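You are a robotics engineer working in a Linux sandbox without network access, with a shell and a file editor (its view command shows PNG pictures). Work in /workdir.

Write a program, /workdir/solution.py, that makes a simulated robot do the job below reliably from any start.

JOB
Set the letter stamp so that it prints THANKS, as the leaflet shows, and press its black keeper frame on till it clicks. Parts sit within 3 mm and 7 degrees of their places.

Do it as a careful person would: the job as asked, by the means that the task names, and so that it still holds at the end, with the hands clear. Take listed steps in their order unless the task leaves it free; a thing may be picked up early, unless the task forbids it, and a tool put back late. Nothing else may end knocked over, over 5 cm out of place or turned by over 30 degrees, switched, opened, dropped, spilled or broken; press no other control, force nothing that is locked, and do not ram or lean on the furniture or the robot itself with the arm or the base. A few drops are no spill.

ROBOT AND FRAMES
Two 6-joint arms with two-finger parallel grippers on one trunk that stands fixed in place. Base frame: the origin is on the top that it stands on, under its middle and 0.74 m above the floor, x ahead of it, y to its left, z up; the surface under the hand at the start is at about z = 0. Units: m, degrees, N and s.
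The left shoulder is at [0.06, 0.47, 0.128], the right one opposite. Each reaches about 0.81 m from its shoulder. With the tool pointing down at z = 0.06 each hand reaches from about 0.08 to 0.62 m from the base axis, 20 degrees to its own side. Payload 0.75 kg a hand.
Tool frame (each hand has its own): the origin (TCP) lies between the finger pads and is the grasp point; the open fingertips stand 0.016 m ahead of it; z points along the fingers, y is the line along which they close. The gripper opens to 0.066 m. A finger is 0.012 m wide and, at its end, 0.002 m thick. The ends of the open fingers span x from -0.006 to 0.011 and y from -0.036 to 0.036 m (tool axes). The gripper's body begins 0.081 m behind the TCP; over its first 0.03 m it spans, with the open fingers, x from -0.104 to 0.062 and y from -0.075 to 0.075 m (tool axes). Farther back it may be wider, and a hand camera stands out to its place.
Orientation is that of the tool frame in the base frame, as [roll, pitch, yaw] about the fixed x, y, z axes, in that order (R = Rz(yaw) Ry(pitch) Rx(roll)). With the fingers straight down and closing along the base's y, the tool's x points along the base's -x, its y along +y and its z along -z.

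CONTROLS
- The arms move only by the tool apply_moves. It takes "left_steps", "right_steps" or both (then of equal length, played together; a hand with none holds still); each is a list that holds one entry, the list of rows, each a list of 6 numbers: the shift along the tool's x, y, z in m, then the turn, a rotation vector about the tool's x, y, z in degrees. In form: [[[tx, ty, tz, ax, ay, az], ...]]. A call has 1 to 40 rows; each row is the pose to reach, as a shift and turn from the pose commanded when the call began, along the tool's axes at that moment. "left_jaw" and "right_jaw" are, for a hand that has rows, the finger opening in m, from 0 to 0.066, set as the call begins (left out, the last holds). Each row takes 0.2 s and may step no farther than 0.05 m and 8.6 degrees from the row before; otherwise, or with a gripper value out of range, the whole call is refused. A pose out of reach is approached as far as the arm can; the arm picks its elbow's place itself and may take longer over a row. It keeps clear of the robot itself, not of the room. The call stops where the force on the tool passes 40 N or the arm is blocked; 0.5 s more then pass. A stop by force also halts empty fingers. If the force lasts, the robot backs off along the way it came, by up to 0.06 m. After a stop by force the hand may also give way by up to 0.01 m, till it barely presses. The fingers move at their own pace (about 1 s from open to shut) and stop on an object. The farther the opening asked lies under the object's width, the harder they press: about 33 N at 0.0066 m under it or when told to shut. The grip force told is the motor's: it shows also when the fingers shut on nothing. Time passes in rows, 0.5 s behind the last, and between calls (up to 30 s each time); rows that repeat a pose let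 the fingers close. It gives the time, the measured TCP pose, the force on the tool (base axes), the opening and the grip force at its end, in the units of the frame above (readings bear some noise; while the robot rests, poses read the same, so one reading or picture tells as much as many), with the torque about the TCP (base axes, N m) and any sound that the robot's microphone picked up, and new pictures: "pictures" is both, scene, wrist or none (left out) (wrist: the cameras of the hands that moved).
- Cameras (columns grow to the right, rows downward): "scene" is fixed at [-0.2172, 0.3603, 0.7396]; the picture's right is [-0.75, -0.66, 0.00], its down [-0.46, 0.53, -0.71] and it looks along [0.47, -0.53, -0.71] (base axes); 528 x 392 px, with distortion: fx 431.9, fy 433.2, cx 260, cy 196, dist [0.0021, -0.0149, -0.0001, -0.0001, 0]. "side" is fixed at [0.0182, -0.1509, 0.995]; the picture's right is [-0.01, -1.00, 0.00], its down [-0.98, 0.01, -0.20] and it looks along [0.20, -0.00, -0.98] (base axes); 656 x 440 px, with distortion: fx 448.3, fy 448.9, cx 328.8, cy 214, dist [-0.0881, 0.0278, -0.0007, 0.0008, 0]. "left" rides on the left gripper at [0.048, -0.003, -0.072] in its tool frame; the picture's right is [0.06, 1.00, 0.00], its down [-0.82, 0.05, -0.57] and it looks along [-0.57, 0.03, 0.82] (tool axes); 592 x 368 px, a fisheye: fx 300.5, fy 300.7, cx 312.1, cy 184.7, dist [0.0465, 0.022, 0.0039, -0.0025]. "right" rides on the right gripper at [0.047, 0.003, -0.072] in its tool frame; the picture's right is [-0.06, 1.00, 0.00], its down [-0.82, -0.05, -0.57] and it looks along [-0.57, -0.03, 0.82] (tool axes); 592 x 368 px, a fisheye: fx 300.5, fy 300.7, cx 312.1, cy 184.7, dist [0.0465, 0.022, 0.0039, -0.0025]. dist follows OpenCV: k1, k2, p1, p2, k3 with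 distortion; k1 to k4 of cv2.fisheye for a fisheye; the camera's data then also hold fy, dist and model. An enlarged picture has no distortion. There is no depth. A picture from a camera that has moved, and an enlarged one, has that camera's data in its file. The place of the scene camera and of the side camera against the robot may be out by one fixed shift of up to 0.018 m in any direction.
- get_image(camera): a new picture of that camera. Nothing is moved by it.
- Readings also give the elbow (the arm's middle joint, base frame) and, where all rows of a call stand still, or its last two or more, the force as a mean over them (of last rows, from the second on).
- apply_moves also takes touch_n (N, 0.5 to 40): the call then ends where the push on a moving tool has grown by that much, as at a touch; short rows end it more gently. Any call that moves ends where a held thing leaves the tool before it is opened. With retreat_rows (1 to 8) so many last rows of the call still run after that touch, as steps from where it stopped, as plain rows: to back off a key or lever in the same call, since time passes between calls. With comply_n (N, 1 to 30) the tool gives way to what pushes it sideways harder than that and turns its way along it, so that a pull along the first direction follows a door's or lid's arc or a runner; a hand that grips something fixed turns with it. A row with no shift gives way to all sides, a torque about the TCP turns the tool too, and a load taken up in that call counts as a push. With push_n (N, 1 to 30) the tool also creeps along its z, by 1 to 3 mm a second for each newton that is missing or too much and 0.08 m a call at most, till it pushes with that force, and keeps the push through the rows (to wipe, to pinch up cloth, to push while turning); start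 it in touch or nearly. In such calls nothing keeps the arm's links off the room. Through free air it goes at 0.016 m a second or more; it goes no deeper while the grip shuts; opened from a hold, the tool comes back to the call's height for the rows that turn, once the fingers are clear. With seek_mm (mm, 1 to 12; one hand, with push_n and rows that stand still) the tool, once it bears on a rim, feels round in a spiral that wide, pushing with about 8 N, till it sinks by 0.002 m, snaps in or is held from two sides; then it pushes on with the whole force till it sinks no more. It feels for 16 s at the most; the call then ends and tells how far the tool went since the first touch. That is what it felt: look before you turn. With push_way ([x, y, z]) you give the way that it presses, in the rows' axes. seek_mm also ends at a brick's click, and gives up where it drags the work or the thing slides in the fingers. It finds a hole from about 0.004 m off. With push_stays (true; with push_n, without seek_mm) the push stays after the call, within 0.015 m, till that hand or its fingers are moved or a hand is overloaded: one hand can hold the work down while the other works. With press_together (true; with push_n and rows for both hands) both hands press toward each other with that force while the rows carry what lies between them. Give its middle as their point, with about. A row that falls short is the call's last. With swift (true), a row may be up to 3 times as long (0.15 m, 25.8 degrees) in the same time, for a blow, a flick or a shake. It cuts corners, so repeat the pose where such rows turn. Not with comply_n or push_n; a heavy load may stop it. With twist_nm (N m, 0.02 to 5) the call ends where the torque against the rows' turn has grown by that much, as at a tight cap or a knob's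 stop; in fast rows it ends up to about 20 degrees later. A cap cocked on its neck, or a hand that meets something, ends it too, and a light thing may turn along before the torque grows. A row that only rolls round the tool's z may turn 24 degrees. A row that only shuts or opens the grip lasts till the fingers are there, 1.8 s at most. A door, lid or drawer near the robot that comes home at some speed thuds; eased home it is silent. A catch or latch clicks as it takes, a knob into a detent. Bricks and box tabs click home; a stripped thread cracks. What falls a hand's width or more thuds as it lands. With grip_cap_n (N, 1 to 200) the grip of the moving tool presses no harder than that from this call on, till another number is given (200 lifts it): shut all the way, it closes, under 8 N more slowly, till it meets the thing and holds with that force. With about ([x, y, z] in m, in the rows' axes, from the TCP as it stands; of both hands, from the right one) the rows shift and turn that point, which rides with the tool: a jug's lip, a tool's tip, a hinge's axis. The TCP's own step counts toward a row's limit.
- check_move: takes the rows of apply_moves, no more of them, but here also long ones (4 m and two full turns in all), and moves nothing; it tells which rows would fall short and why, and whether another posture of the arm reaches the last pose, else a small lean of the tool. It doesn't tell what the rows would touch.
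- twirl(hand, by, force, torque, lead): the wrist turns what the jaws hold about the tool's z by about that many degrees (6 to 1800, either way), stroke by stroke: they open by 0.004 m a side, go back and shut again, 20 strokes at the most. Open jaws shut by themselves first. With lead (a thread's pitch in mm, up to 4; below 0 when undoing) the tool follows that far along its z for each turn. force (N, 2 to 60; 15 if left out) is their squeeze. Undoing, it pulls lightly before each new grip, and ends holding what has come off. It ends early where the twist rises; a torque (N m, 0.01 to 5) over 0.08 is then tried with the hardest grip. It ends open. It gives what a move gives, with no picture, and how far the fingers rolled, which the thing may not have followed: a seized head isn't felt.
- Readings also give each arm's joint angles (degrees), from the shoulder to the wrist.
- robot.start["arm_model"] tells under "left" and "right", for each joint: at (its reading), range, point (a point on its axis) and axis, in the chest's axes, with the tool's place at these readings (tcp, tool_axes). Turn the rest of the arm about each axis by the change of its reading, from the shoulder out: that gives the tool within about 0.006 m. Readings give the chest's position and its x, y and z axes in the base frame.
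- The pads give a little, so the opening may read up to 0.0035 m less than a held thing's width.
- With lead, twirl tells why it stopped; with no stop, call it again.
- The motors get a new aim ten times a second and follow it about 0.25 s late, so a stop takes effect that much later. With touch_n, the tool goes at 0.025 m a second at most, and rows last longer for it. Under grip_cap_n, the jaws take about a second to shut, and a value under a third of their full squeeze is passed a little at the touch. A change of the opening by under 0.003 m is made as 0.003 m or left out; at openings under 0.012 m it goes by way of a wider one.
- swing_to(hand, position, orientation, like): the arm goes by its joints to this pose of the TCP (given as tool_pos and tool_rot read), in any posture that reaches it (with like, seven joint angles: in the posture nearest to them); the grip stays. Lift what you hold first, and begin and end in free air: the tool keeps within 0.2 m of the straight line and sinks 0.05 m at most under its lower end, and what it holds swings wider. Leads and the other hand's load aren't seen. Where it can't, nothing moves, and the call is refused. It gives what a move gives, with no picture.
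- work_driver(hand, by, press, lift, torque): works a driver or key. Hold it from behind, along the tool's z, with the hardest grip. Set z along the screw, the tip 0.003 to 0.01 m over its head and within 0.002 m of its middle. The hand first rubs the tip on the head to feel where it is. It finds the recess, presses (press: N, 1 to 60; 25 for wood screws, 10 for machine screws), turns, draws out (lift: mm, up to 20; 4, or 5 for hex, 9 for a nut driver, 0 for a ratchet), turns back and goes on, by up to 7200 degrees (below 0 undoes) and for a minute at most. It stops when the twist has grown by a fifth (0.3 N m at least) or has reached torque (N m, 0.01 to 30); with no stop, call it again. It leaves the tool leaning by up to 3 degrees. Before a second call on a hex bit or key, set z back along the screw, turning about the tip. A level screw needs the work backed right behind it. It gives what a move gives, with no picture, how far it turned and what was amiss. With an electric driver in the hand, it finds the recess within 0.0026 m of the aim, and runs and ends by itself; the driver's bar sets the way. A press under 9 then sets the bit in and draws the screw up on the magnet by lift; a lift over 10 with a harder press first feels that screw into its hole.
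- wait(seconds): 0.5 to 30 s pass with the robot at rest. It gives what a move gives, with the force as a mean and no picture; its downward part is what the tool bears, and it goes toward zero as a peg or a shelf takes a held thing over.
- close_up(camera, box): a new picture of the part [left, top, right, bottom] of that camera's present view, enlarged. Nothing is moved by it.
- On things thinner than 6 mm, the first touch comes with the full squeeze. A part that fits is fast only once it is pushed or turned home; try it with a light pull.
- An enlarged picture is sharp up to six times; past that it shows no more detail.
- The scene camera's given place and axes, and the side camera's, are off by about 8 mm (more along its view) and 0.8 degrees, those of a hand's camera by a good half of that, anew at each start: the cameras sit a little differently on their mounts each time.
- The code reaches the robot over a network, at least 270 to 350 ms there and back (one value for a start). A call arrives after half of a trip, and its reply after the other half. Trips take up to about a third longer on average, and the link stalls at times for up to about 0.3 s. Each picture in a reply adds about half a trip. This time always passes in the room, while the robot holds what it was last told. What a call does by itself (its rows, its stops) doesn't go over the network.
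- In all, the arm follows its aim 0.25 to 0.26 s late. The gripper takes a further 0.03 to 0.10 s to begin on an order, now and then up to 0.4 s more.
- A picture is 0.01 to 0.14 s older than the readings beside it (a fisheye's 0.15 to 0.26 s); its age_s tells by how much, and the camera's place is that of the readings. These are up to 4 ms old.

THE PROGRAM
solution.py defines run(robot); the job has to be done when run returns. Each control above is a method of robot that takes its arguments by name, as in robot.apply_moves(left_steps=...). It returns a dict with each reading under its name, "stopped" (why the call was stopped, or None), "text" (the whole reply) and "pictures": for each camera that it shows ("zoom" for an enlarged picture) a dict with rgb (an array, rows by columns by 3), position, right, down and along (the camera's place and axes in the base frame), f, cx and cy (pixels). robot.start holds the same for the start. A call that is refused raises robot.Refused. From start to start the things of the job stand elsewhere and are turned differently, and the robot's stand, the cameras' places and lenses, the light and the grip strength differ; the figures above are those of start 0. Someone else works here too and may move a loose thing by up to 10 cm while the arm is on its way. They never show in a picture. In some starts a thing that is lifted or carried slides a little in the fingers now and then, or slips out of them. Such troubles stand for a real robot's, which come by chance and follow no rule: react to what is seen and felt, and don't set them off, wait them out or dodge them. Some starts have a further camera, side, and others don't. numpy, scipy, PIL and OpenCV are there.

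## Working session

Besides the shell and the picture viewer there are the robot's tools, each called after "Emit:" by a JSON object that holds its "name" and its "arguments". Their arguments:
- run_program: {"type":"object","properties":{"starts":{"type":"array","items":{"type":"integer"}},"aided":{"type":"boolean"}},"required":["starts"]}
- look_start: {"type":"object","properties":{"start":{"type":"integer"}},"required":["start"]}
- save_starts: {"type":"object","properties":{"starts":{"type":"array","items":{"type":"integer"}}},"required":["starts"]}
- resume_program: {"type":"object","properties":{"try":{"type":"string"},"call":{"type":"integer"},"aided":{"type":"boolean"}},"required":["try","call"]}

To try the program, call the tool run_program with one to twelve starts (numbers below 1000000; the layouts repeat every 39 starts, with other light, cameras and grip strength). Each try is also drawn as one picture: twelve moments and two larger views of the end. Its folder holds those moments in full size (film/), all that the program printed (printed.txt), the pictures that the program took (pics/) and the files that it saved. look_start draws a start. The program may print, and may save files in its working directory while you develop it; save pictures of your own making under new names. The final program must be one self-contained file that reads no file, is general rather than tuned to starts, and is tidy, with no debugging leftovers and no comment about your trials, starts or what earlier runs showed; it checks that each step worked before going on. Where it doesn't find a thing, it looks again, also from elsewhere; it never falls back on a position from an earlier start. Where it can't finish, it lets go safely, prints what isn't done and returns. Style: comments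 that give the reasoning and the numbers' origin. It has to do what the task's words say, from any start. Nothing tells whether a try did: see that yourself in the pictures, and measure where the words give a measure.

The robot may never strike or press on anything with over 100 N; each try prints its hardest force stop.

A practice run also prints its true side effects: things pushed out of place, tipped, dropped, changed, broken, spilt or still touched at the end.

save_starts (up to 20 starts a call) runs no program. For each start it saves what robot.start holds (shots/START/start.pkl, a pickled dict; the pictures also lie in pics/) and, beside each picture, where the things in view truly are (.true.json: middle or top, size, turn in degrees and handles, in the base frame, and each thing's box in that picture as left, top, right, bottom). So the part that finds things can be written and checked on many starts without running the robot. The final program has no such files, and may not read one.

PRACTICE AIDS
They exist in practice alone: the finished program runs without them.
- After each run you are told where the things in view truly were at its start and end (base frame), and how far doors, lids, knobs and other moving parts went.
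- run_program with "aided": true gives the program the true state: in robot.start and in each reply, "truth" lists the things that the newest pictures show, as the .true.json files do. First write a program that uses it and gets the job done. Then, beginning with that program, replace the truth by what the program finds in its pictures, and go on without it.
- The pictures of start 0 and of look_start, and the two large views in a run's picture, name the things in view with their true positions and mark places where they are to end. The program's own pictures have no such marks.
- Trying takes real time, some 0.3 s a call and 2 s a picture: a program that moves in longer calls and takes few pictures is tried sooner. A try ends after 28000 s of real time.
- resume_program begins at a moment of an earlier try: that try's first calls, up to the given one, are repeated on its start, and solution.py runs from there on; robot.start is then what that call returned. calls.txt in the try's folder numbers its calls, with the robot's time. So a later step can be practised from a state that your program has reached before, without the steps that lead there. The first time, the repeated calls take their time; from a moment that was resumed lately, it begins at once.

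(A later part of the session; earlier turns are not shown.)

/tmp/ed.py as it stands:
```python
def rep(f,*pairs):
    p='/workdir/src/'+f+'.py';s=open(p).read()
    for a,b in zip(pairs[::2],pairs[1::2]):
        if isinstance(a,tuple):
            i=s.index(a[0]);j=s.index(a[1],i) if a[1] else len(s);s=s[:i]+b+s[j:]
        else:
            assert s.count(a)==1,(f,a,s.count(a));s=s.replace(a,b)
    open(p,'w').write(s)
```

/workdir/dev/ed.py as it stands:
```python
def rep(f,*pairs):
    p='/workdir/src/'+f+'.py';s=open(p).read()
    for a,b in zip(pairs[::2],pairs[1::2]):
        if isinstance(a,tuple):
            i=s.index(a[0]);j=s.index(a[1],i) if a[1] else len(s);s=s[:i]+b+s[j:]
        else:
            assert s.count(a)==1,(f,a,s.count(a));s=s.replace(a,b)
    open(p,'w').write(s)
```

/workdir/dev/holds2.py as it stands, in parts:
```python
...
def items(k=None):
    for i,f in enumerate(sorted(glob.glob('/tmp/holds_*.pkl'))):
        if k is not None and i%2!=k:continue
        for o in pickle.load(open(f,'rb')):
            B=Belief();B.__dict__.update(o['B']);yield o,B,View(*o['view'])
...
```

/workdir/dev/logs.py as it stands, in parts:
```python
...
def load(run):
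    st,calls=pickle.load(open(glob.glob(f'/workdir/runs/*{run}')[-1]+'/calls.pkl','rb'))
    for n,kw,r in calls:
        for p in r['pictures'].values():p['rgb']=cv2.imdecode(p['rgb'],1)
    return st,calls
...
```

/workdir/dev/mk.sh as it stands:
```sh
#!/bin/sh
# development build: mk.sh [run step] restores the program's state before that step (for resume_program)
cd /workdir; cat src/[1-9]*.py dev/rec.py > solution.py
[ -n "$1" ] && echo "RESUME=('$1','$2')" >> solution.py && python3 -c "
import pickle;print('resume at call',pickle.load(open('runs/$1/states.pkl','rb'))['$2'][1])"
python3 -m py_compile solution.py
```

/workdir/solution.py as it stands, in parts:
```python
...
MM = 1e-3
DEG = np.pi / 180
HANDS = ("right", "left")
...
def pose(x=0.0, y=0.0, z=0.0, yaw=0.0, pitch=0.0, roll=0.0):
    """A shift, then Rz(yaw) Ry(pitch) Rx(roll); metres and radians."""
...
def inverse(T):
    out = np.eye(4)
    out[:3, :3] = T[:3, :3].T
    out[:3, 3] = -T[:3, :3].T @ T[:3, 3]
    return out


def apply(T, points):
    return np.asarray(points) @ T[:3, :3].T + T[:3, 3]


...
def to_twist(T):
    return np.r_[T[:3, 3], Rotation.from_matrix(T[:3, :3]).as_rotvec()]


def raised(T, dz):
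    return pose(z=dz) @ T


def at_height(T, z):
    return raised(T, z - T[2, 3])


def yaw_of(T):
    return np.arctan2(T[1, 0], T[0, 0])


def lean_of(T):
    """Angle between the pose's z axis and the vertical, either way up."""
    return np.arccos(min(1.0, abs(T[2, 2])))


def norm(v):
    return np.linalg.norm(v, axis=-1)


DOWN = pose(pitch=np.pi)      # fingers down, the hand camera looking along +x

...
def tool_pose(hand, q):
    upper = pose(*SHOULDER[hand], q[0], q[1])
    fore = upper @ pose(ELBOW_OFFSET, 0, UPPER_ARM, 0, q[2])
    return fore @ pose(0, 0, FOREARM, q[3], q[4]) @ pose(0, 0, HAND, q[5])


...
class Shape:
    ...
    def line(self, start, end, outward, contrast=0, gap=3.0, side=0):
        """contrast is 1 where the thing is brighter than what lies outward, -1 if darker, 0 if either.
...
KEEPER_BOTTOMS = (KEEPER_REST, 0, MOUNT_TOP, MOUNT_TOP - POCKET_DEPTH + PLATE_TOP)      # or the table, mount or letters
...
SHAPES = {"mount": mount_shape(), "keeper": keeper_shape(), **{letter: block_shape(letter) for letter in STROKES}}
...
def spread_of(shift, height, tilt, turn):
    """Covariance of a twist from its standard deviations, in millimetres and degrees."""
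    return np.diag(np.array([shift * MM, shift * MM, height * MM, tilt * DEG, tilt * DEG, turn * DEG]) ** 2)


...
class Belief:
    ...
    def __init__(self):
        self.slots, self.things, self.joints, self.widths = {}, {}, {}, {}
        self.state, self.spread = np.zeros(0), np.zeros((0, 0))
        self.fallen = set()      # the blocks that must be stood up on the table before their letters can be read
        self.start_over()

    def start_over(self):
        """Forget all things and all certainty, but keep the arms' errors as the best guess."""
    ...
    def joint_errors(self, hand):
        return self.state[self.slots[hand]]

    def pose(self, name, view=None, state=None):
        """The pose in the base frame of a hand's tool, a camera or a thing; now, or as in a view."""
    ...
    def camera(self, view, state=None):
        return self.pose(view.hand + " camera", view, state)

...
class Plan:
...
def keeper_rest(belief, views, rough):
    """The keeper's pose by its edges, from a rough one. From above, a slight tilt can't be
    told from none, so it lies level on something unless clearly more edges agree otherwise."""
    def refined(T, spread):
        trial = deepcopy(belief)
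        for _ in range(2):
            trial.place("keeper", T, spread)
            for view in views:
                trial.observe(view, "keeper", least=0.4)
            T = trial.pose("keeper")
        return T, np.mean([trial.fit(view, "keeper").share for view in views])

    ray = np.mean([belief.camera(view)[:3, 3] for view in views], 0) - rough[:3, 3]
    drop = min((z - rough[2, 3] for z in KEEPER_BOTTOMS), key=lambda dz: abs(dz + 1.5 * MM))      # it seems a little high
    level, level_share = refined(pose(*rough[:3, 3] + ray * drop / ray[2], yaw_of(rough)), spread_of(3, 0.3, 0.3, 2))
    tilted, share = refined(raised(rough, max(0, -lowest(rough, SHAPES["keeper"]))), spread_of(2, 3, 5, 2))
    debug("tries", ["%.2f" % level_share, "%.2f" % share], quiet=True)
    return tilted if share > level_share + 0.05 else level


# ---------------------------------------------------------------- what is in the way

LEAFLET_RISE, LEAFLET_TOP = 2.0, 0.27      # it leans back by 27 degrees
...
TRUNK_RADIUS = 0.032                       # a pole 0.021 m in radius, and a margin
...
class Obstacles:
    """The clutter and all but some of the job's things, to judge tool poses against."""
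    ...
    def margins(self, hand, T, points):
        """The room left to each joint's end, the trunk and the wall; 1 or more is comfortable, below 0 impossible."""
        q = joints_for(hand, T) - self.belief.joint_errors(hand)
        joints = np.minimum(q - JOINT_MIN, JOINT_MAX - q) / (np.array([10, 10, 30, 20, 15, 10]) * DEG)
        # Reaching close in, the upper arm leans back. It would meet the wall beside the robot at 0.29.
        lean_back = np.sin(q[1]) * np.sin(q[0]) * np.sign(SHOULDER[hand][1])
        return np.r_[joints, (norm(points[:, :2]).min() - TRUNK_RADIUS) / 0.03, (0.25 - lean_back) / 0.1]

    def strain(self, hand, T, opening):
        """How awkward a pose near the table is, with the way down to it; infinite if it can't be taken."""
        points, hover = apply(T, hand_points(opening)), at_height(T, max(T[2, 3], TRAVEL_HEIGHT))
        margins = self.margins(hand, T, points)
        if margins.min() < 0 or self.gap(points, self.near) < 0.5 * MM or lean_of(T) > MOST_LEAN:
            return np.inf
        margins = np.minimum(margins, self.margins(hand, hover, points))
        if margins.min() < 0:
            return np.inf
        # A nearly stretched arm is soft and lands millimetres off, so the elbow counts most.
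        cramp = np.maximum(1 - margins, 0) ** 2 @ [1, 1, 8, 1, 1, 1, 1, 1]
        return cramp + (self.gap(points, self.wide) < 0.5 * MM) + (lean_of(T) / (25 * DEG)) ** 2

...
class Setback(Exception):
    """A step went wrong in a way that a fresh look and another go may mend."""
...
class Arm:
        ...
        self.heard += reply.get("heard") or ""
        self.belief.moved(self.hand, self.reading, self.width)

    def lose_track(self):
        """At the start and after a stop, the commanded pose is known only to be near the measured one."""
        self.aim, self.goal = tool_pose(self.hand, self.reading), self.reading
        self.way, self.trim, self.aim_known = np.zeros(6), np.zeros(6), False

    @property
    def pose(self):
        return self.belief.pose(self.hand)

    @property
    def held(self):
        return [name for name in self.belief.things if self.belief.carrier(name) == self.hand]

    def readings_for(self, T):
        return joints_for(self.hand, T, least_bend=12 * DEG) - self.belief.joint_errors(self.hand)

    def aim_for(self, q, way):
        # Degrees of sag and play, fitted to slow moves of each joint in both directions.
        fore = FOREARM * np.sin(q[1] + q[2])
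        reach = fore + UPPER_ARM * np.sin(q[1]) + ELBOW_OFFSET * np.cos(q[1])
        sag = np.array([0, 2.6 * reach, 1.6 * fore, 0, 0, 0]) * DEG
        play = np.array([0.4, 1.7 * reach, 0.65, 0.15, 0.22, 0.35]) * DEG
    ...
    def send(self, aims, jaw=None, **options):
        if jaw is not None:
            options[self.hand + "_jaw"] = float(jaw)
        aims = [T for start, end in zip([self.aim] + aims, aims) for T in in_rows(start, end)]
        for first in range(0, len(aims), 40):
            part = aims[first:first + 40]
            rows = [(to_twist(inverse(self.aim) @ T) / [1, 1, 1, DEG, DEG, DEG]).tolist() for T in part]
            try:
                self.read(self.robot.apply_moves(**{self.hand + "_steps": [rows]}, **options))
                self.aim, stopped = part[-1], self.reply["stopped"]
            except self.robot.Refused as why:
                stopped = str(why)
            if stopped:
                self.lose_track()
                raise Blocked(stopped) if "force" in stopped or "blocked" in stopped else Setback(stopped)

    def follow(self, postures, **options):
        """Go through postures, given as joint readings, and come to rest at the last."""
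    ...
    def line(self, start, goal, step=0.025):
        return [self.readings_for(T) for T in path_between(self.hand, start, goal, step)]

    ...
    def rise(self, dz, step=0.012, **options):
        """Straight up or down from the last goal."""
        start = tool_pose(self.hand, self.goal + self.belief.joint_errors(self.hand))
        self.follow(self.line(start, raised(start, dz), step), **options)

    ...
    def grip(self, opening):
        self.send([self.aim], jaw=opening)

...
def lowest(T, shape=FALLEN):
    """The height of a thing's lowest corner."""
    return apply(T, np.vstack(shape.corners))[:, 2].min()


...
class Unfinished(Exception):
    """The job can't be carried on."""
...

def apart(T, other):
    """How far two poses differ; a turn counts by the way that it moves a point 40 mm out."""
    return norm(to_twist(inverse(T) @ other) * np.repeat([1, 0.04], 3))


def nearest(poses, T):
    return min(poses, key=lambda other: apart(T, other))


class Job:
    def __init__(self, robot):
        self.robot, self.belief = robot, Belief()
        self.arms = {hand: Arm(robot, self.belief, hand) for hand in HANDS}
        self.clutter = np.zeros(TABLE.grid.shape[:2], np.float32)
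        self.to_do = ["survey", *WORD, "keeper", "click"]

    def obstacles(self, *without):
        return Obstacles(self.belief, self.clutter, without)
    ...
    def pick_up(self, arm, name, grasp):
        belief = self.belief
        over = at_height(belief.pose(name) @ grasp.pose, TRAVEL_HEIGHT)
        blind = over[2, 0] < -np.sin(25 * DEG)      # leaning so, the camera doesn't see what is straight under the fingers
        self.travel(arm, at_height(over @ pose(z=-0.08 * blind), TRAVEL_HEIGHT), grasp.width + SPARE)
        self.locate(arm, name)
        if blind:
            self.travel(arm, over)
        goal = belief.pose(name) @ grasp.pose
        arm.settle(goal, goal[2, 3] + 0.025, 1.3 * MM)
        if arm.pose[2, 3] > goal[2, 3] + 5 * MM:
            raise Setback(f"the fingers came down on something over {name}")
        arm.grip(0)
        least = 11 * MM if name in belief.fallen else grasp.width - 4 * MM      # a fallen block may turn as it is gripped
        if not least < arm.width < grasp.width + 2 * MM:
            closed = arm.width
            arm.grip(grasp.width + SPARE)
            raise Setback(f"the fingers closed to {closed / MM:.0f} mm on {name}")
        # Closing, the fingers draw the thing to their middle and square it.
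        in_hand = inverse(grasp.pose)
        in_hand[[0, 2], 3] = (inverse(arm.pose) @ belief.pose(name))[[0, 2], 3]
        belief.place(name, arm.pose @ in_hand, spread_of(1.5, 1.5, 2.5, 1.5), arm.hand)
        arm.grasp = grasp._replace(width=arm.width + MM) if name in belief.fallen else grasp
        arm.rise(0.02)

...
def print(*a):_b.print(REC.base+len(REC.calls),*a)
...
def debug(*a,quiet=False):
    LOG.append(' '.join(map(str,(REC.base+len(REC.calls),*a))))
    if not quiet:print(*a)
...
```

View /workdir/dev/m1.png

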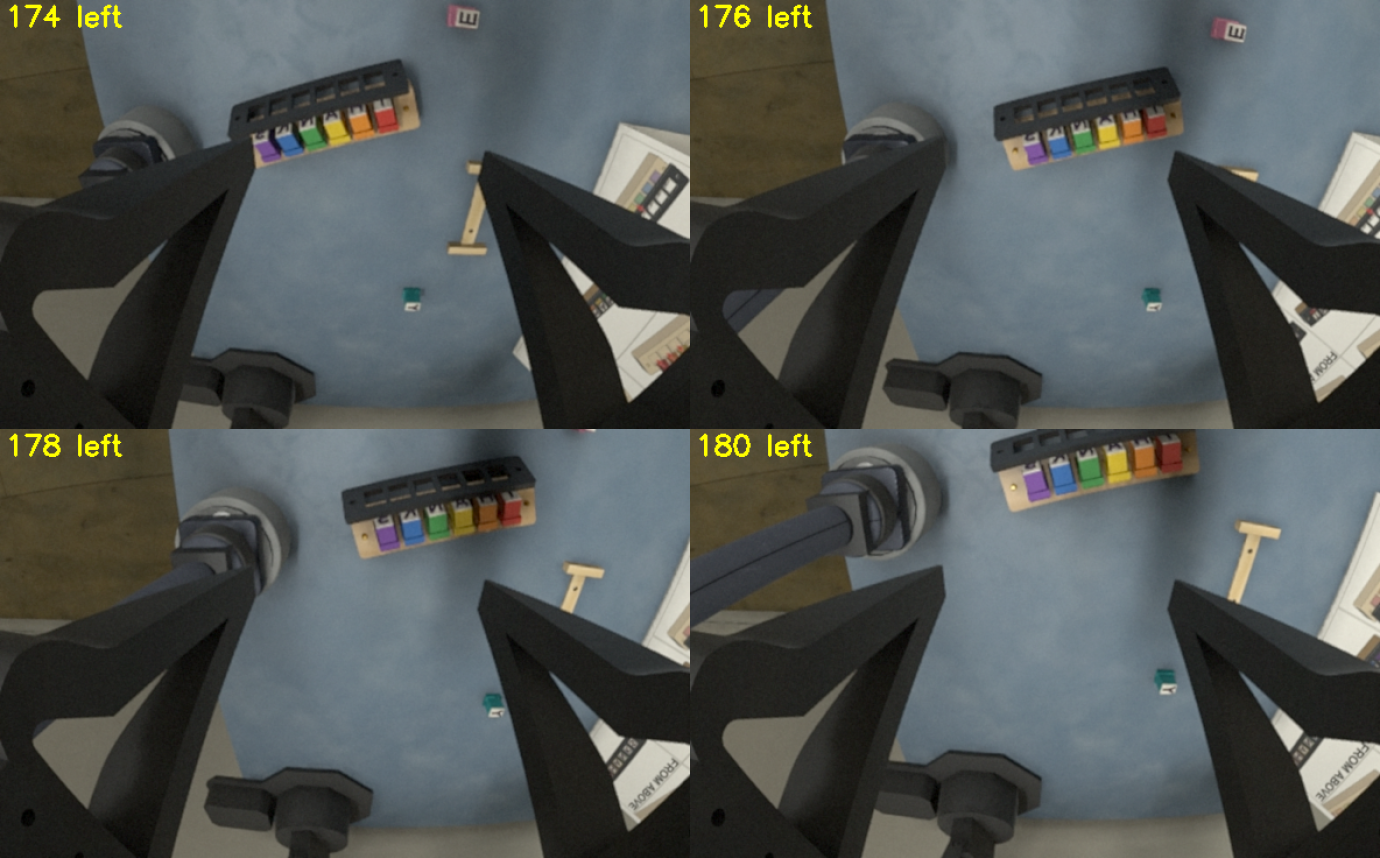

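```bash
cd /workdir/dev; python3 - <<'EOF'
from ed import rep
rep('55_fallen',('    ray = np.mean([belief.camera(view)',None),
'''    tilted, share = refined(raised(rough, max(0, -lowest(rough, SHAPES["keeper"]))), spread_of(2, 3, 5, 2))
    ray = np.mean([belief.camera(view)[:3, 3] for view in views], 0) - rough[:3, 3]
    drop = min((z - rough[2, 3] for z in KEEPER_BOTTOMS), key=lambda dz: abs(dz + 1.5 * MM))      # it seems a little high
    level, level_share = refined(pose(*rough[:3, 3] + ray * drop / ray[2], yaw_of(rough)), spread_of(3, 0.3, 0.3, 2))
    debug("tries", ["%.2f" % level_share, "%.2f" % share], quiet=True)
    return level if lean_of(rough) < 30 * DEG and level_share > share - 0.05 else tilted
''')
rep('70_job',('def apart(','class Job'),'',
'''            raise Setback(f"the fingers came down''','''            arm.shun()
            raise Setback(f"the fingers came down''')
rep('10_geom','''DOWN = pose(pitch''','''def apart(T, other):
    """How far two poses differ; a turn counts by the way that it moves a point 40 mm out."""
    return norm(to_twist(inverse(T) @ other) * np.repeat([1, 0.04], 3))


def nearest(poses, T):
    return min(poses, key=lambda other: apart(T, other))


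DOWN = pose(pitch''')
rep('40_belief','''        self.start_over()

    def start_over''','''        self.shunned = {hand: [] for hand in HANDS}      # tool poses that could not be reached
        self.start_over()

    def start_over''')
rep('65_arm','''                self.aim, stopped = part[-1], self.reply["stopped"]
''','''                self.aim, stopped = part[-1], self.reply["stopped"]
                if len(part) > 1 and any("out of reach" in key for key in self.reply):
                    stopped = stopped or "a row fell short, which ends the call"
''',
'''            if stopped:
                self.lose_track()
''','''            if stopped:
                if "left the tool" not in stopped:
                    self.shun()
                self.lose_track()
''',
'''    def readings_for(self, T):''','''    @property
    def goal_pose(self):
        return tool_pose(self.hand, self.goal + self.belief.joint_errors(self.hand))

    def shun(self):
        """Have the plans avoid the last goal, so that the next go is another one."""
        self.belief.shunned[self.hand].append(self.goal_pose)

    def readings_for(self, T):''',
'''        start = tool_pose(self.hand, self.goal + self.belief.joint_errors(self.hand))
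        self.follow(self.line(start, raised(start, dz), step), **options)''',
'''        self.follow(self.line(self.goal_pose, raised(self.goal_pose, dz), step), **options)''')
rep('60_room',
'''        return np.r_[joints, (norm(points[:, :2]).min() - TRUNK_RADIUS) / 0.03, (0.25 - lean_back) / 0.1]
''','''        # The robot's own guard goes by the readings, and halts the hand 0.026 to 0.034 m from the trunk's axis.
        as_read = apply(tool_pose(hand, q) @ inverse(T), points)
        trunk = min(norm(points[:, :2]).min() - TRUNK_RADIUS, norm(as_read[:, :2]).min() - 0.026)
        return np.r_[joints, trunk / 0.03, (0.25 - lean_back) / 0.1]
''',
'''        cramp = np.maximum(1 - margins, 0) ** 2 @ [1, 1, 8, 1, 1, 1, 1, 1]
        return cramp + (self''','''        cramp = np.maximum(1 - margins, 0) ** 2 @ [1, 1, 8, 1, 1, 1, 3, 1]
        failures = sum(apart(hover, at_height(other, hover[2, 3])) < 6 * MM for other in self.belief.shunned[hand])
        return cramp + 3 * failures + (self''')
EOF
cd ..; python3 -c "
import pickle;S=pickle.load(open('runs/047_start308/states.pkl','rb'));print({k:v[1] for k,v in S.items()})"
sh dev/mk.sh 047_start308 r36; cat >> solution.py <<'EOF'
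_m=Obstacles.margins
def _m2(s,hand,T,points):
    m=_m(s,hand,T,points);m[6]=(norm(points[:, :2]).min() - TRUNK_RADIUS+.03)/.03;return m
Obstacles.margins=_m2
_r3=Job.recover
def _r4(J,why):
    if 'short' in str(why):
        A=J.arms['right'];A.grip(A.width);debug('after short',A.reply['right_tool_pos'])
    _r3(J,why)
Job.recover=_r4
_f=Job.fit
def _f2(J,name):
    if name!='T':raise Unfinished('test over')
    _f(J,name)
Job.fit=_f2
EOF
```

```text
{'survey': 0, 'T': 28, 'r34': 34, 'r36': 36, 'r47': 47, 'r53': 53, 'r59': 59, 'r65': 65, 'r71': 71, 'r77': 77, 'r83': 83, 'r89': 89, 'r95': 95, 'r101': 101}
resume at call 36
```

Emit:
{"name": "resume_program", "arguments": {"try": "047_start308", "call": 36}}

```text
start 308: the program ran to its end; ended at 178 s after 30 calls; force stops 0; side effects: none; picture: runs/048_start308/film.png
truly, at the start (base frame, m): maple stamp mount middle [0.159, 0.169, 0.016], turned 86.0 degrees; red letter block middle [0.11, -0.112, 0.015], turned -16.0 degrees; orange letter block middle [0.182, -0.157, 0.015], turned -135.0 degrees; yellow letter block middle [0.244, 0.095, 0.015], turned 125.0 degrees; green letter block middle [0.118, -0.056, 0.015], turned 82.0 degrees; blue letter block middle [0.238, -0.377, 0.015], turned 148.0 degrees; purple letter block middle [0.374, -0.134, 0.015], turned -56.0 degrees; black keeper frame middle [0.31, -0.06, 0.015], turned -90.0 degrees; pink letter block middle [0.253, 0.14, 0.015], turned -90.0 degrees; teal letter block middle [0.253, -0.2, 0.015], turned -90.0 degrees; leaflet middle [0.547, -0.024, 0.133], turned -87.0 degrees; treats chalkboard middle [0.325, 0.37, 0.072], turned -90.0 degrees; white ball finial middle [0.195, 0.322, 0.011], turned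 -90.0 degrees; white ball finial middle [0.195, 0.38, 0.011], turned -90.0 degrees
truly, at the end (base frame, m): maple stamp mount middle [0.16, 0.169, 0.016], turned 85.0 degrees; red letter block middle [0.165, 0.224, 0.031], turned 86.0 degrees; orange letter block middle [0.182, -0.157, 0.015], turned -135.0 degrees; yellow letter block middle [0.244, 0.095, 0.015], turned 125.0 degrees; green letter block middle [0.118, -0.056, 0.015], turned 82.0 degrees; blue letter block middle [0.238, -0.377, 0.015], turned 148.0 degrees; purple letter block middle [0.374, -0.134, 0.015], turned -56.0 degrees; black keeper frame middle [0.31, -0.06, 0.015], turned -90.0 degrees; treats chalkboard middle [0.325, 0.37, 0.072], turned -90.0 degrees; white ball finial middle [0.195, 0.38, 0.011], turned -90.0 degrees; white ball finial middle [0.195, 0.322, 0.011], turned -90.0 degrees; terrazzo sign foot middle [0.23, 0.54, 0.016], turned -90.0 degrees; teal letter block middle [0.253, -0.2, 0.015], turned -90.0 degrees; pink letter block middle [0.253, 0.14, 0.015], turned -90.0 degrees; leaflet middle [0.544, 0.63, 0.133], turned -90.0 degrees; grooved post middle [0.267, 0.725, 0.08], turned 0.0 degrees
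40 moved T [ 0.042 -0.054] 0.85
64 Stopped, as test over. Not done: H, A, N, K, S, keeper, click.
```

```bash
cd /workdir && ls src dev | head -100 && wc -l src/*.py && cat dev/mk.sh
```

```text
dev:
an4.py
an5.py
an6.py
base.py
c1.py
c2.py
cmpfit.py
colstat.py
core.py
cov.py
d1.py
e1.py
e2.py
e3.py
e4.py
ed.py
final.py
final_041.py
fing.py
fing2.py
fitlog
fits.py
holds.py
holds2.py
holds3.py
holds4.py
holds5.py
holds6.py
holds7.py
holds8.py
kf.py
kf2.py
kv.py
lay.py
lay.txt
let.py
lm.py
logs.py
lstat.py
m1.png
m2.png
m_block.py
m_block2.py
m_mount.py
map.py
mc.py
mc2.py
meas.py
mk.sh
mont.py
patches.pkl
pics.py
pl.py
plot.py
reach.py
rec.py
refit.py
replay.py
runpics.py
src_021
src_030
src_033
src_039
sv.py
svall.py
sym.py
sym2.py
t.py
t2.py
truth.py

src:
10_geom.py
20_shapes.py
30_sight.py
40_belief.py
50_search.py
55_fallen.py
60_room.py
65_arm.py
68_plan.py
70_job.py
   149 src/10_geom.py
   182 src/20_shapes.py
   148 src/30_sight.py
   165 src/40_belief.py
   177 src/50_search.py
   151 src/55_fallen.py
   138 src/60_room.py
   178 src/65_arm.py
   135 src/68_plan.py
   569 src/70_job.py
  1992 total
#!/bin/sh
# development build: mk.sh [run step] restores the program's state before that step (for resume_program)
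cd /workdir; cat src/[1-9]*.py dev/rec.py > solution.py
[ -n "$1" ] && echo "RESUME=('$1','$2')" >> solution.py && python3 -c "
import pickle;print('resume at call',pickle.load(open('runs/$1/states.pkl','rb'))['$2'][1])"
python3 -m py_compile solution.py
```

```bash
cd /workdir && cat src/65_arm.py
```

```text
# ---------------------------------------------------------------- moving an arm

class Setback(Exception):
    """A step went wrong in a way that a fresh look and another go may mend."""
    weight = 1


class Blocked(Setback):
    """The arm ran into something, which must not be tried as often."""
    weight = 5


class Lost(Setback):
    def __init__(self, name, fallen=False):
        super().__init__(f"{name} is not where it was")
        self.name, self.fallen = name, fallen


class Askew(Setback):
    def __init__(self, name):
        super().__init__(f"it can't be seen how {name} sits in the fingers")


def in_rows(start, end):
    """Even steps from one pose to another, none beyond what a row may go (0.05 m and 8.6 degrees)."""
    twist = to_twist(inverse(start) @ end)
    count = int(max(norm(twist[:3]) / 0.048, norm(twist[3:]) / (8.2 * DEG))) + 1
    return [start @ from_twist(twist * (k + 1) / count) for k in range(count)]


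class Arm:
    """Takes true tool poses and tells the motors what gets them there, allowing for the joints' errors,
    their sag and their friction. A joint stops short of its aim, so it is led in the way it goes."""

    COMPLIANCE = np.array([0, 0.21, 0.17, 0.7, 0.7, 0]) * DEG      # a joint's give for each N m

    def __init__(self, robot, belief, hand):
        self.robot, self.belief, self.hand = robot, belief, hand
        self.grasp, self.heard = None, ""
        self.read(robot.start)
        self.lose_track()

    def read(self, reply):
        measured = pose(*reply[self.hand + "_tool_pos"], *np.radians(reply[self.hand + "_tool_rot"][::-1]))
        self.reply, self.reading, self.width = reply, joints_for(self.hand, measured), reply[self.hand + "_width"]
        self.heard += reply.get("heard") or ""
        self.belief.moved(self.hand, self.reading, self.width)

    def lose_track(self):
        """At the start and after a stop, the commanded pose is known only to be near the measured one."""
        self.aim, self.goal = tool_pose(self.hand, self.reading), self.reading
        self.way, self.trim, self.aim_known = np.zeros(6), np.zeros(6), False

    @property
    def pose(self):
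        return self.belief.pose(self.hand)

    @property
    def held(self):
        return [name for name in self.belief.things if self.belief.carrier(name) == self.hand]

    @property
    def goal_pose(self):
        return tool_pose(self.hand, self.goal + self.belief.joint_errors(self.hand))

    def shun(self):
        """Have the plans avoid the last goal, so that the next go is another one."""
        self.belief.shunned[self.hand].append(self.goal_pose)

    def readings_for(self, T):
        return joints_for(self.hand, T, least_bend=12 * DEG) - self.belief.joint_errors(self.hand)

    def aim_for(self, q, way):
        # Degrees of sag and play, fitted to slow moves of each joint in both directions.
        fore = FOREARM * np.sin(q[1] + q[2])
        reach = fore + UPPER_ARM * np.sin(q[1]) + ELBOW_OFFSET * np.cos(q[1])
        sag = np.array([0, 2.6 * reach, 1.6 * fore, 0, 0, 0]) * DEG
        play = np.array([0.4, 1.7 * reach, 0.65, 0.15, 0.22, 0.35]) * DEG
        return tool_pose(self.hand, q + way * (play + self.trim) - sag)

    def send(self, aims, jaw=None, **options):
        if jaw is not None:
            options[self.hand + "_jaw"] = float(jaw)
        aims = [T for start, end in zip([self.aim] + aims, aims) for T in in_rows(start, end)]
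        for first in range(0, len(aims), 40):
            part = aims[first:first + 40]
            rows = [(to_twist(inverse(self.aim) @ T) / [1, 1, 1, DEG, DEG, DEG]).tolist() for T in part]
            try:
                self.read(self.robot.apply_moves(**{self.hand + "_steps": [rows]}, **options))
                self.aim, stopped = part[-1], self.reply["stopped"]
                if len(part) > 1 and any("out of reach" in key for key in self.reply):
                    stopped = stopped or "a row fell short, which ends the call"
            except self.robot.Refused as why:
                stopped = str(why)
            if stopped:
                if "left the tool" not in stopped:
                    self.shun()
                self.lose_track()
                raise Blocked(stopped) if "force" in stopped or "blocked" in stopped else Setback(stopped)

    def follow(self, postures, **options):
        """Go through postures, given as joint readings, and come to rest at the last."""
        way, aims = np.zeros(6), []
        for q in postures:
            going = abs(q - self.goal) > 0.05 * DEG
            way, self.goal = np.where(going, np.sign(q - self.goal), way), np.where(going, q, self.goal)
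            aims.append(self.aim_for(q, way))
        # The joints that bear no weight would creep on under their lead, so it is taken off them.
        self.goal, self.way = postures[-1], way * [0, 1, 1, 0, 1, 0]
        self.send(aims + [aims[-1], self.aim_for(self.goal, self.way)], **options)
        return way

    def line(self, start, goal, step=0.025):
        return [self.readings_for(T) for T in path_between(self.hand, start, goal, step)]

    def travel(self, corners, jaw=None):
        """Go through tool poses, pausing at each so that no corner is cut, to one in free air."""
        postures, last = [], self.pose
        for T in corners:
            if norm(to_twist(inverse(last) @ T)) > MM or not postures:
                postures += self.line(last, T)
                postures.append(postures[-1])
            last = T
        self.trim = np.zeros(6)
        self.follow(postures[:-1], jaw=jaw)
        if not self.aim_known:      # a swing is the one move that takes an absolute pose
            with suppress(self.robot.Refused):
                angles = Rotation.from_matrix(self.aim[:3, :3]).as_euler("xyz", degrees=True)
                self.robot.swing_to(hand=self.hand, position=self.aim[:3, 3].tolist(), orientation=angles.tolist(),
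                                    like=self.reply[self.hand + "_joint angles"])
                self.aim_known = True
            self.follow([self.goal])

    def rise(self, dz, step=0.012, **options):
        """Straight up or down from the last goal."""
        self.follow(self.line(self.goal_pose, raised(self.goal_pose, dz), step), **options)

    def press(self, *forces):
        """Push on what the tool rests on with each force in turn; gives the force read at the end. Each joint
        is wound up by its own share of the load, since merely aiming lower would also push the work aside."""
        heights = np.array([tool_pose(self.hand, self.goal + 1e-4 * unit)[2, 3] for unit in np.eye(6)])
        levers = (tool_pose(self.hand, self.goal)[2, 3] - heights) / 1e-4
        self.send([self.aim_for(self.goal + self.COMPLIANCE * levers * force, self.way) for force in forces + forces[-1:] * 2])
        return self.reply[self.hand + "_ft_force"][2]

    def miss(self, goal, points):
        """How far some points of the tool (tool's frame) lie sideways of their goals, at most."""
        return norm((apply(self.pose, points) - apply(goal, points))[:, :2]).max()

    def settle(self, goal, top, within, points=PADS):
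        """Come down on a goal from the height top, again until the readings agree. Small moves only stick
        and slip, but a whole approach repeats to 0.3 mm, so each one is trimmed by the last one's miss."""
        above = at_height(goal, top)
        run_up = self.readings_for(above) - np.array([0.7, 0, 0, 0.5, 0, 0.9]) * DEG
        for gain in (0.7, 0.4, 0.3, 0.3):
            up = at_height(self.pose, top)
            postures = self.line(self.pose, up) + self.line(up, above) + [run_up] * 2 + [self.readings_for(above)] * 2
            way = self.follow(postures + self.line(above, goal, 0.01))
            if self.miss(goal, points) < within:
                return
            self.trim = np.clip(self.trim + gain * way * (self.goal - self.reading), -DEG, DEG)

    def grip(self, opening):
        self.send([self.aim], jaw=opening)

    def look(self):
        self.send([self.aim], pictures="wrist")
        return View(self.hand, self.reply["pictures"][self.hand], self.reading, self.width, self.held)

    def look_closer(self, view, name):
        """An enlarged picture of a thing that a view has just shown."""
        pixels = view.project(apply(self.belief.seen_from(view, name), np.vstack(SHAPES[name].corners)))
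        size = np.array(view.rgb.shape[1::-1])
        box = np.r_[np.clip(pixels.min(0) - 30, 0, size - 100), np.clip(pixels.max(0) + 30, 100, size)]
        picture = self.robot.close_up(camera=self.hand, box=[int(v) for v in box])["pictures"]["zoom"]
        return View(self.hand, picture, self.reading, self.width, self.held)
```

```bash
cd /workdir && cat src/68_plan.py
```

```text
# ---------------------------------------------------------------- choosing grasps

Grasp = namedtuple("Grasp", "cost hand pose width crosswise")      # pose: the tool's in the thing's frame
Leg = namedtuple("Leg", "cost grasp target")
NO_WAY = Leg(np.inf, None, None)

FINGERTIPS = np.array([[-0.3, 0, 15.5], [9.5, 0, 15.5]]) * MM
SPARE = 11 * MM                        # the fingers open this much wider than a thing


def grasps_of(places, widths, pitches=range(-40, 41, 10)):
    """Grasps at places (x, z, cost), closing crosswise (along the thing's y) and, with a second width,
    lengthwise. The tool may lean about the line along which it closes, by over 30 degrees as a last resort."""
    return [Grasp(cost + 0.05 * (pitch < 0) + 4 * (abs(pitch) > 30), hand,
                  pose(x * MM, 0, z * MM, (90 * way + turn) * DEG, pitch * DEG) @ DOWN @ pose(*-PAD), width * MM, way == 0)
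            for hand in HANDS for x, z, cost in places for way, width in enumerate(widths) for turn in (0, 180)
            for pitch in pitches]


# The fingertips end 5 mm over a block's flange, so they clear the mount when it is seated.
GRASPS = dict.fromkeys(WORD, grasps_of([(0, 18.5, 0), (0, 24, 1.5)], (19, 15)))
# Turning a fallen block by a quarter, the hand leans about half of that before and half after.
RIGHTING = [grasp._replace(cost=grasp.cost + back, pose=grasp.pose @ pose(z=-3 * back * MM)) for back in (0, 1)
            for grasp in grasps_of([(0, 18.5, 0), (0, 22, 1)], (19, 15), (-55, -48, -40, -30, -15, 0, 15, 30, 40, 48, 55))]
# They end 7 mm under the thin keeper, so it can slide some way without falling, or else just over what it lies on.
# Where there is no room beside it, it is taken through its windows, by the middle rung.
GRASPS["keeper"] = grasps_of([(0, -2.5, 0), (0, 0.5, 0.7)], (42,)) + grasps_of([(0, 5.5, 1.5), (0, 7, 3)], (42, 5))
# The keeper is pressed with the open fingers astride the letters: in the middle and, failing that, toward either
# end. These poses are in the mount's frame and stand about 6 mm over the keeper's rails.
PRESSES = [grasps_of([(x, 41.5, abs(x - places[0]) / 15) for x in places], (19,))
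           for places in ((0, -22, 22, -44, 44), (44, 22), (-44, -22))]


# Where a thing may be set down on its way: the stretch of table that both arms reach.
STOPS = [(x, y) for x in (0.15, 0.19, 0.23, 0.27) for y in (-0.16, -0.1, -0.05, 0.0, 0.05, 0.1)]
STOP_COST = 3.0


def cheapest(options):
    return sorted((option for option in options if option.cost < np.inf), key=lambda option: option.cost)


def overhang(tool):
    """How high over its place a thing must be let go for the fingertips to stay clear; tool is in the thing's frame."""
    return max(0.0, 0.7 * MM - apply(tool, FINGERTIPS)[:, 2].min())


def strained(obstacles, T, grasps, letting_go=False):
    """The grasps that can be had on a thing at T, cheapest first, with the strain there added to their cost."""
    def strain(grasp):
        return obstacles.strain(grasp.hand, raised(T @ grasp.pose, letting_go and overhang(grasp.pose)), grasp.width + SPARE)
    return cheapest(grasp._replace(cost=grasp.cost + strain(grasp)) for grasp in grasps)


def grips(obstacles, T, grasps):
    """Those grasps in which the fingers close on nothing else, such as the mount under the keeper."""
    return [g for g in strained(obstacles, T, grasps) if obstacles.strain(g.hand, T @ g.pose, g.width) < np.inf]


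def best_leg(obstacles, grasps, targets, letting_go=True):
    legs = [Leg(grasp.cost, grasp, T) for T in targets for grasp in strained(obstacles, T, grasps, letting_go)]
    return (cheapest(legs) + [NO_WAY])[0]


def lies_free(obstacles, name, T):
    """Whether a thing set down at T has bare table under it and for 8 mm round it."""
    low, high = (f(np.vstack(SHAPES[name].corners), 0) for f in (np.min, np.max))
    within = np.mgrid[low[0]:high[0]:0.004, low[1]:high[1]:0.004, 0:high[2]:0.008].reshape(3, -1).T
    return not obstacles.wide[TABLE.index(apply(T, within))].any()


def free_stops(obstacles, name):
    stops = [pose(x, y, 0, yaw * DEG) for x, y in STOPS for yaw in range(0, 360, 45)]
    return [T for T in stops if lies_free(obstacles, name, T)]


def plan_carry(obstacles, name, grasps, seats):
    """The first leg of the best way to seat a thing, beginning with one of some grasps: straight there, or by
    way of a stop on the table where the other arm takes it over or it is taken another way round.
    Only a crosswise grasp leaves the fingers room between the letters."""
    best = best_leg(obstacles, [g for g in grasps if g.crosswise], seats)
    if best.cost > STOP_COST:
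        off_table = [g for g in GRASPS[name] if g.crosswise and not overhang(g.pose)]
        last = cheapest(g for T in seats for g in strained(obstacles, T, off_table))[:24]
        for stop in free_stops(obstacles, name):
            first = best_leg(obstacles, grasps[:12], [stop])
            if first.cost + STOP_COST < best.cost:
                cost = first.cost + STOP_COST + best_leg(obstacles, last, [stop], letting_go=False).cost
                best = first._replace(cost=cost) if cost < best.cost else best
    return best


def lowest(T, shape=FALLEN):
    """The height of a thing's lowest corner."""
    return apply(T, np.vstack(shape.corners))[:, 2].min()


def grounded(T):
    """A fallen block with the same tilt, but on the table at the origin and squared to the axes."""
    level = min(T[:3, 0], T[:3, 1], key=lambda axis: abs(axis[2]))
    return inverse(pose(*apply(T, BLOCK_MIDDLE)[:2], lowest(T), np.arctan2(level[1], level[0]))) @ T


def squared(T):
    """A tilted block, turned flat onto the side that faces down most."""
    up = max(*np.eye(3), *-np.eye(3), key=lambda axis: T[2, :3] @ axis)
    angle = np.arccos(min(1.0, T[2, :3] @ up))
    return T @ from_twist([0, 0, 0, *np.cross(up, T[2, :3]) / np.sinc(angle / np.pi)])


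def plan_righting(obstacles, name, T, held=None):
    """The first leg of the best way to stand up the block at T. Where that can't be done at once, it is taken by its
    sides or its ends and laid down with more room and the handier way round; one on its head is laid on its side."""
    stops = free_stops(obstacles, name)
    best = best_leg(obstacles, held or strained(obstacles, T, RIGHTING)[:16], stops)
    if best is not NO_WAY:
        return best
    lying, pitches = [squared(T)], (-20, 0, 20)
    if T[2, 2] < -0.6:
        lying, pitches = [squared(T @ pose(pitch=np.pi / 2)), squared(T @ pose(roll=np.pi / 2))], (-50, -40, 40, 50)
    size = np.ptp(apply(grounded(T), np.vstack(FALLEN.corners)), axis=0) / MM
    above = grasps_of([(0, size[2] / 2 + rise, rise / 2) for rise in (0, 3, 6)], (size[1] + 2, size[0] + 2), pitches)
    grasps = held or strained(obstacles, T, [g._replace(pose=inverse(grounded(T)) @ g.pose) for g in above])[:8]
    targets = [stop @ grounded(flat) for flat in lying for stop in stops]
    legs = cheapest(best_leg(obstacles, grasps, [target]) for target in targets if lies_free(obstacles, name, target))
    return min(legs[:48], key=lambda leg: leg.cost + best_leg(obstacles, RIGHTING, [leg.target], False).cost, default=NO_WAY)


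def seats_of(mount, name):
    """The poses in which a letter or the keeper is right on a mount."""
    seat = pose(z=MOUNT_TOP) if name == "keeper" else pose(POCKETS[WORD.index(name)] * MM, 0, MOUNT_TOP - POCKET_DEPTH)
    either_way = name == "keeper" or name in SAME_UPSIDE_DOWN
    return [mount @ seat @ pose(yaw=yaw) for yaw in ((0, np.pi) if either_way else (0,))]
```

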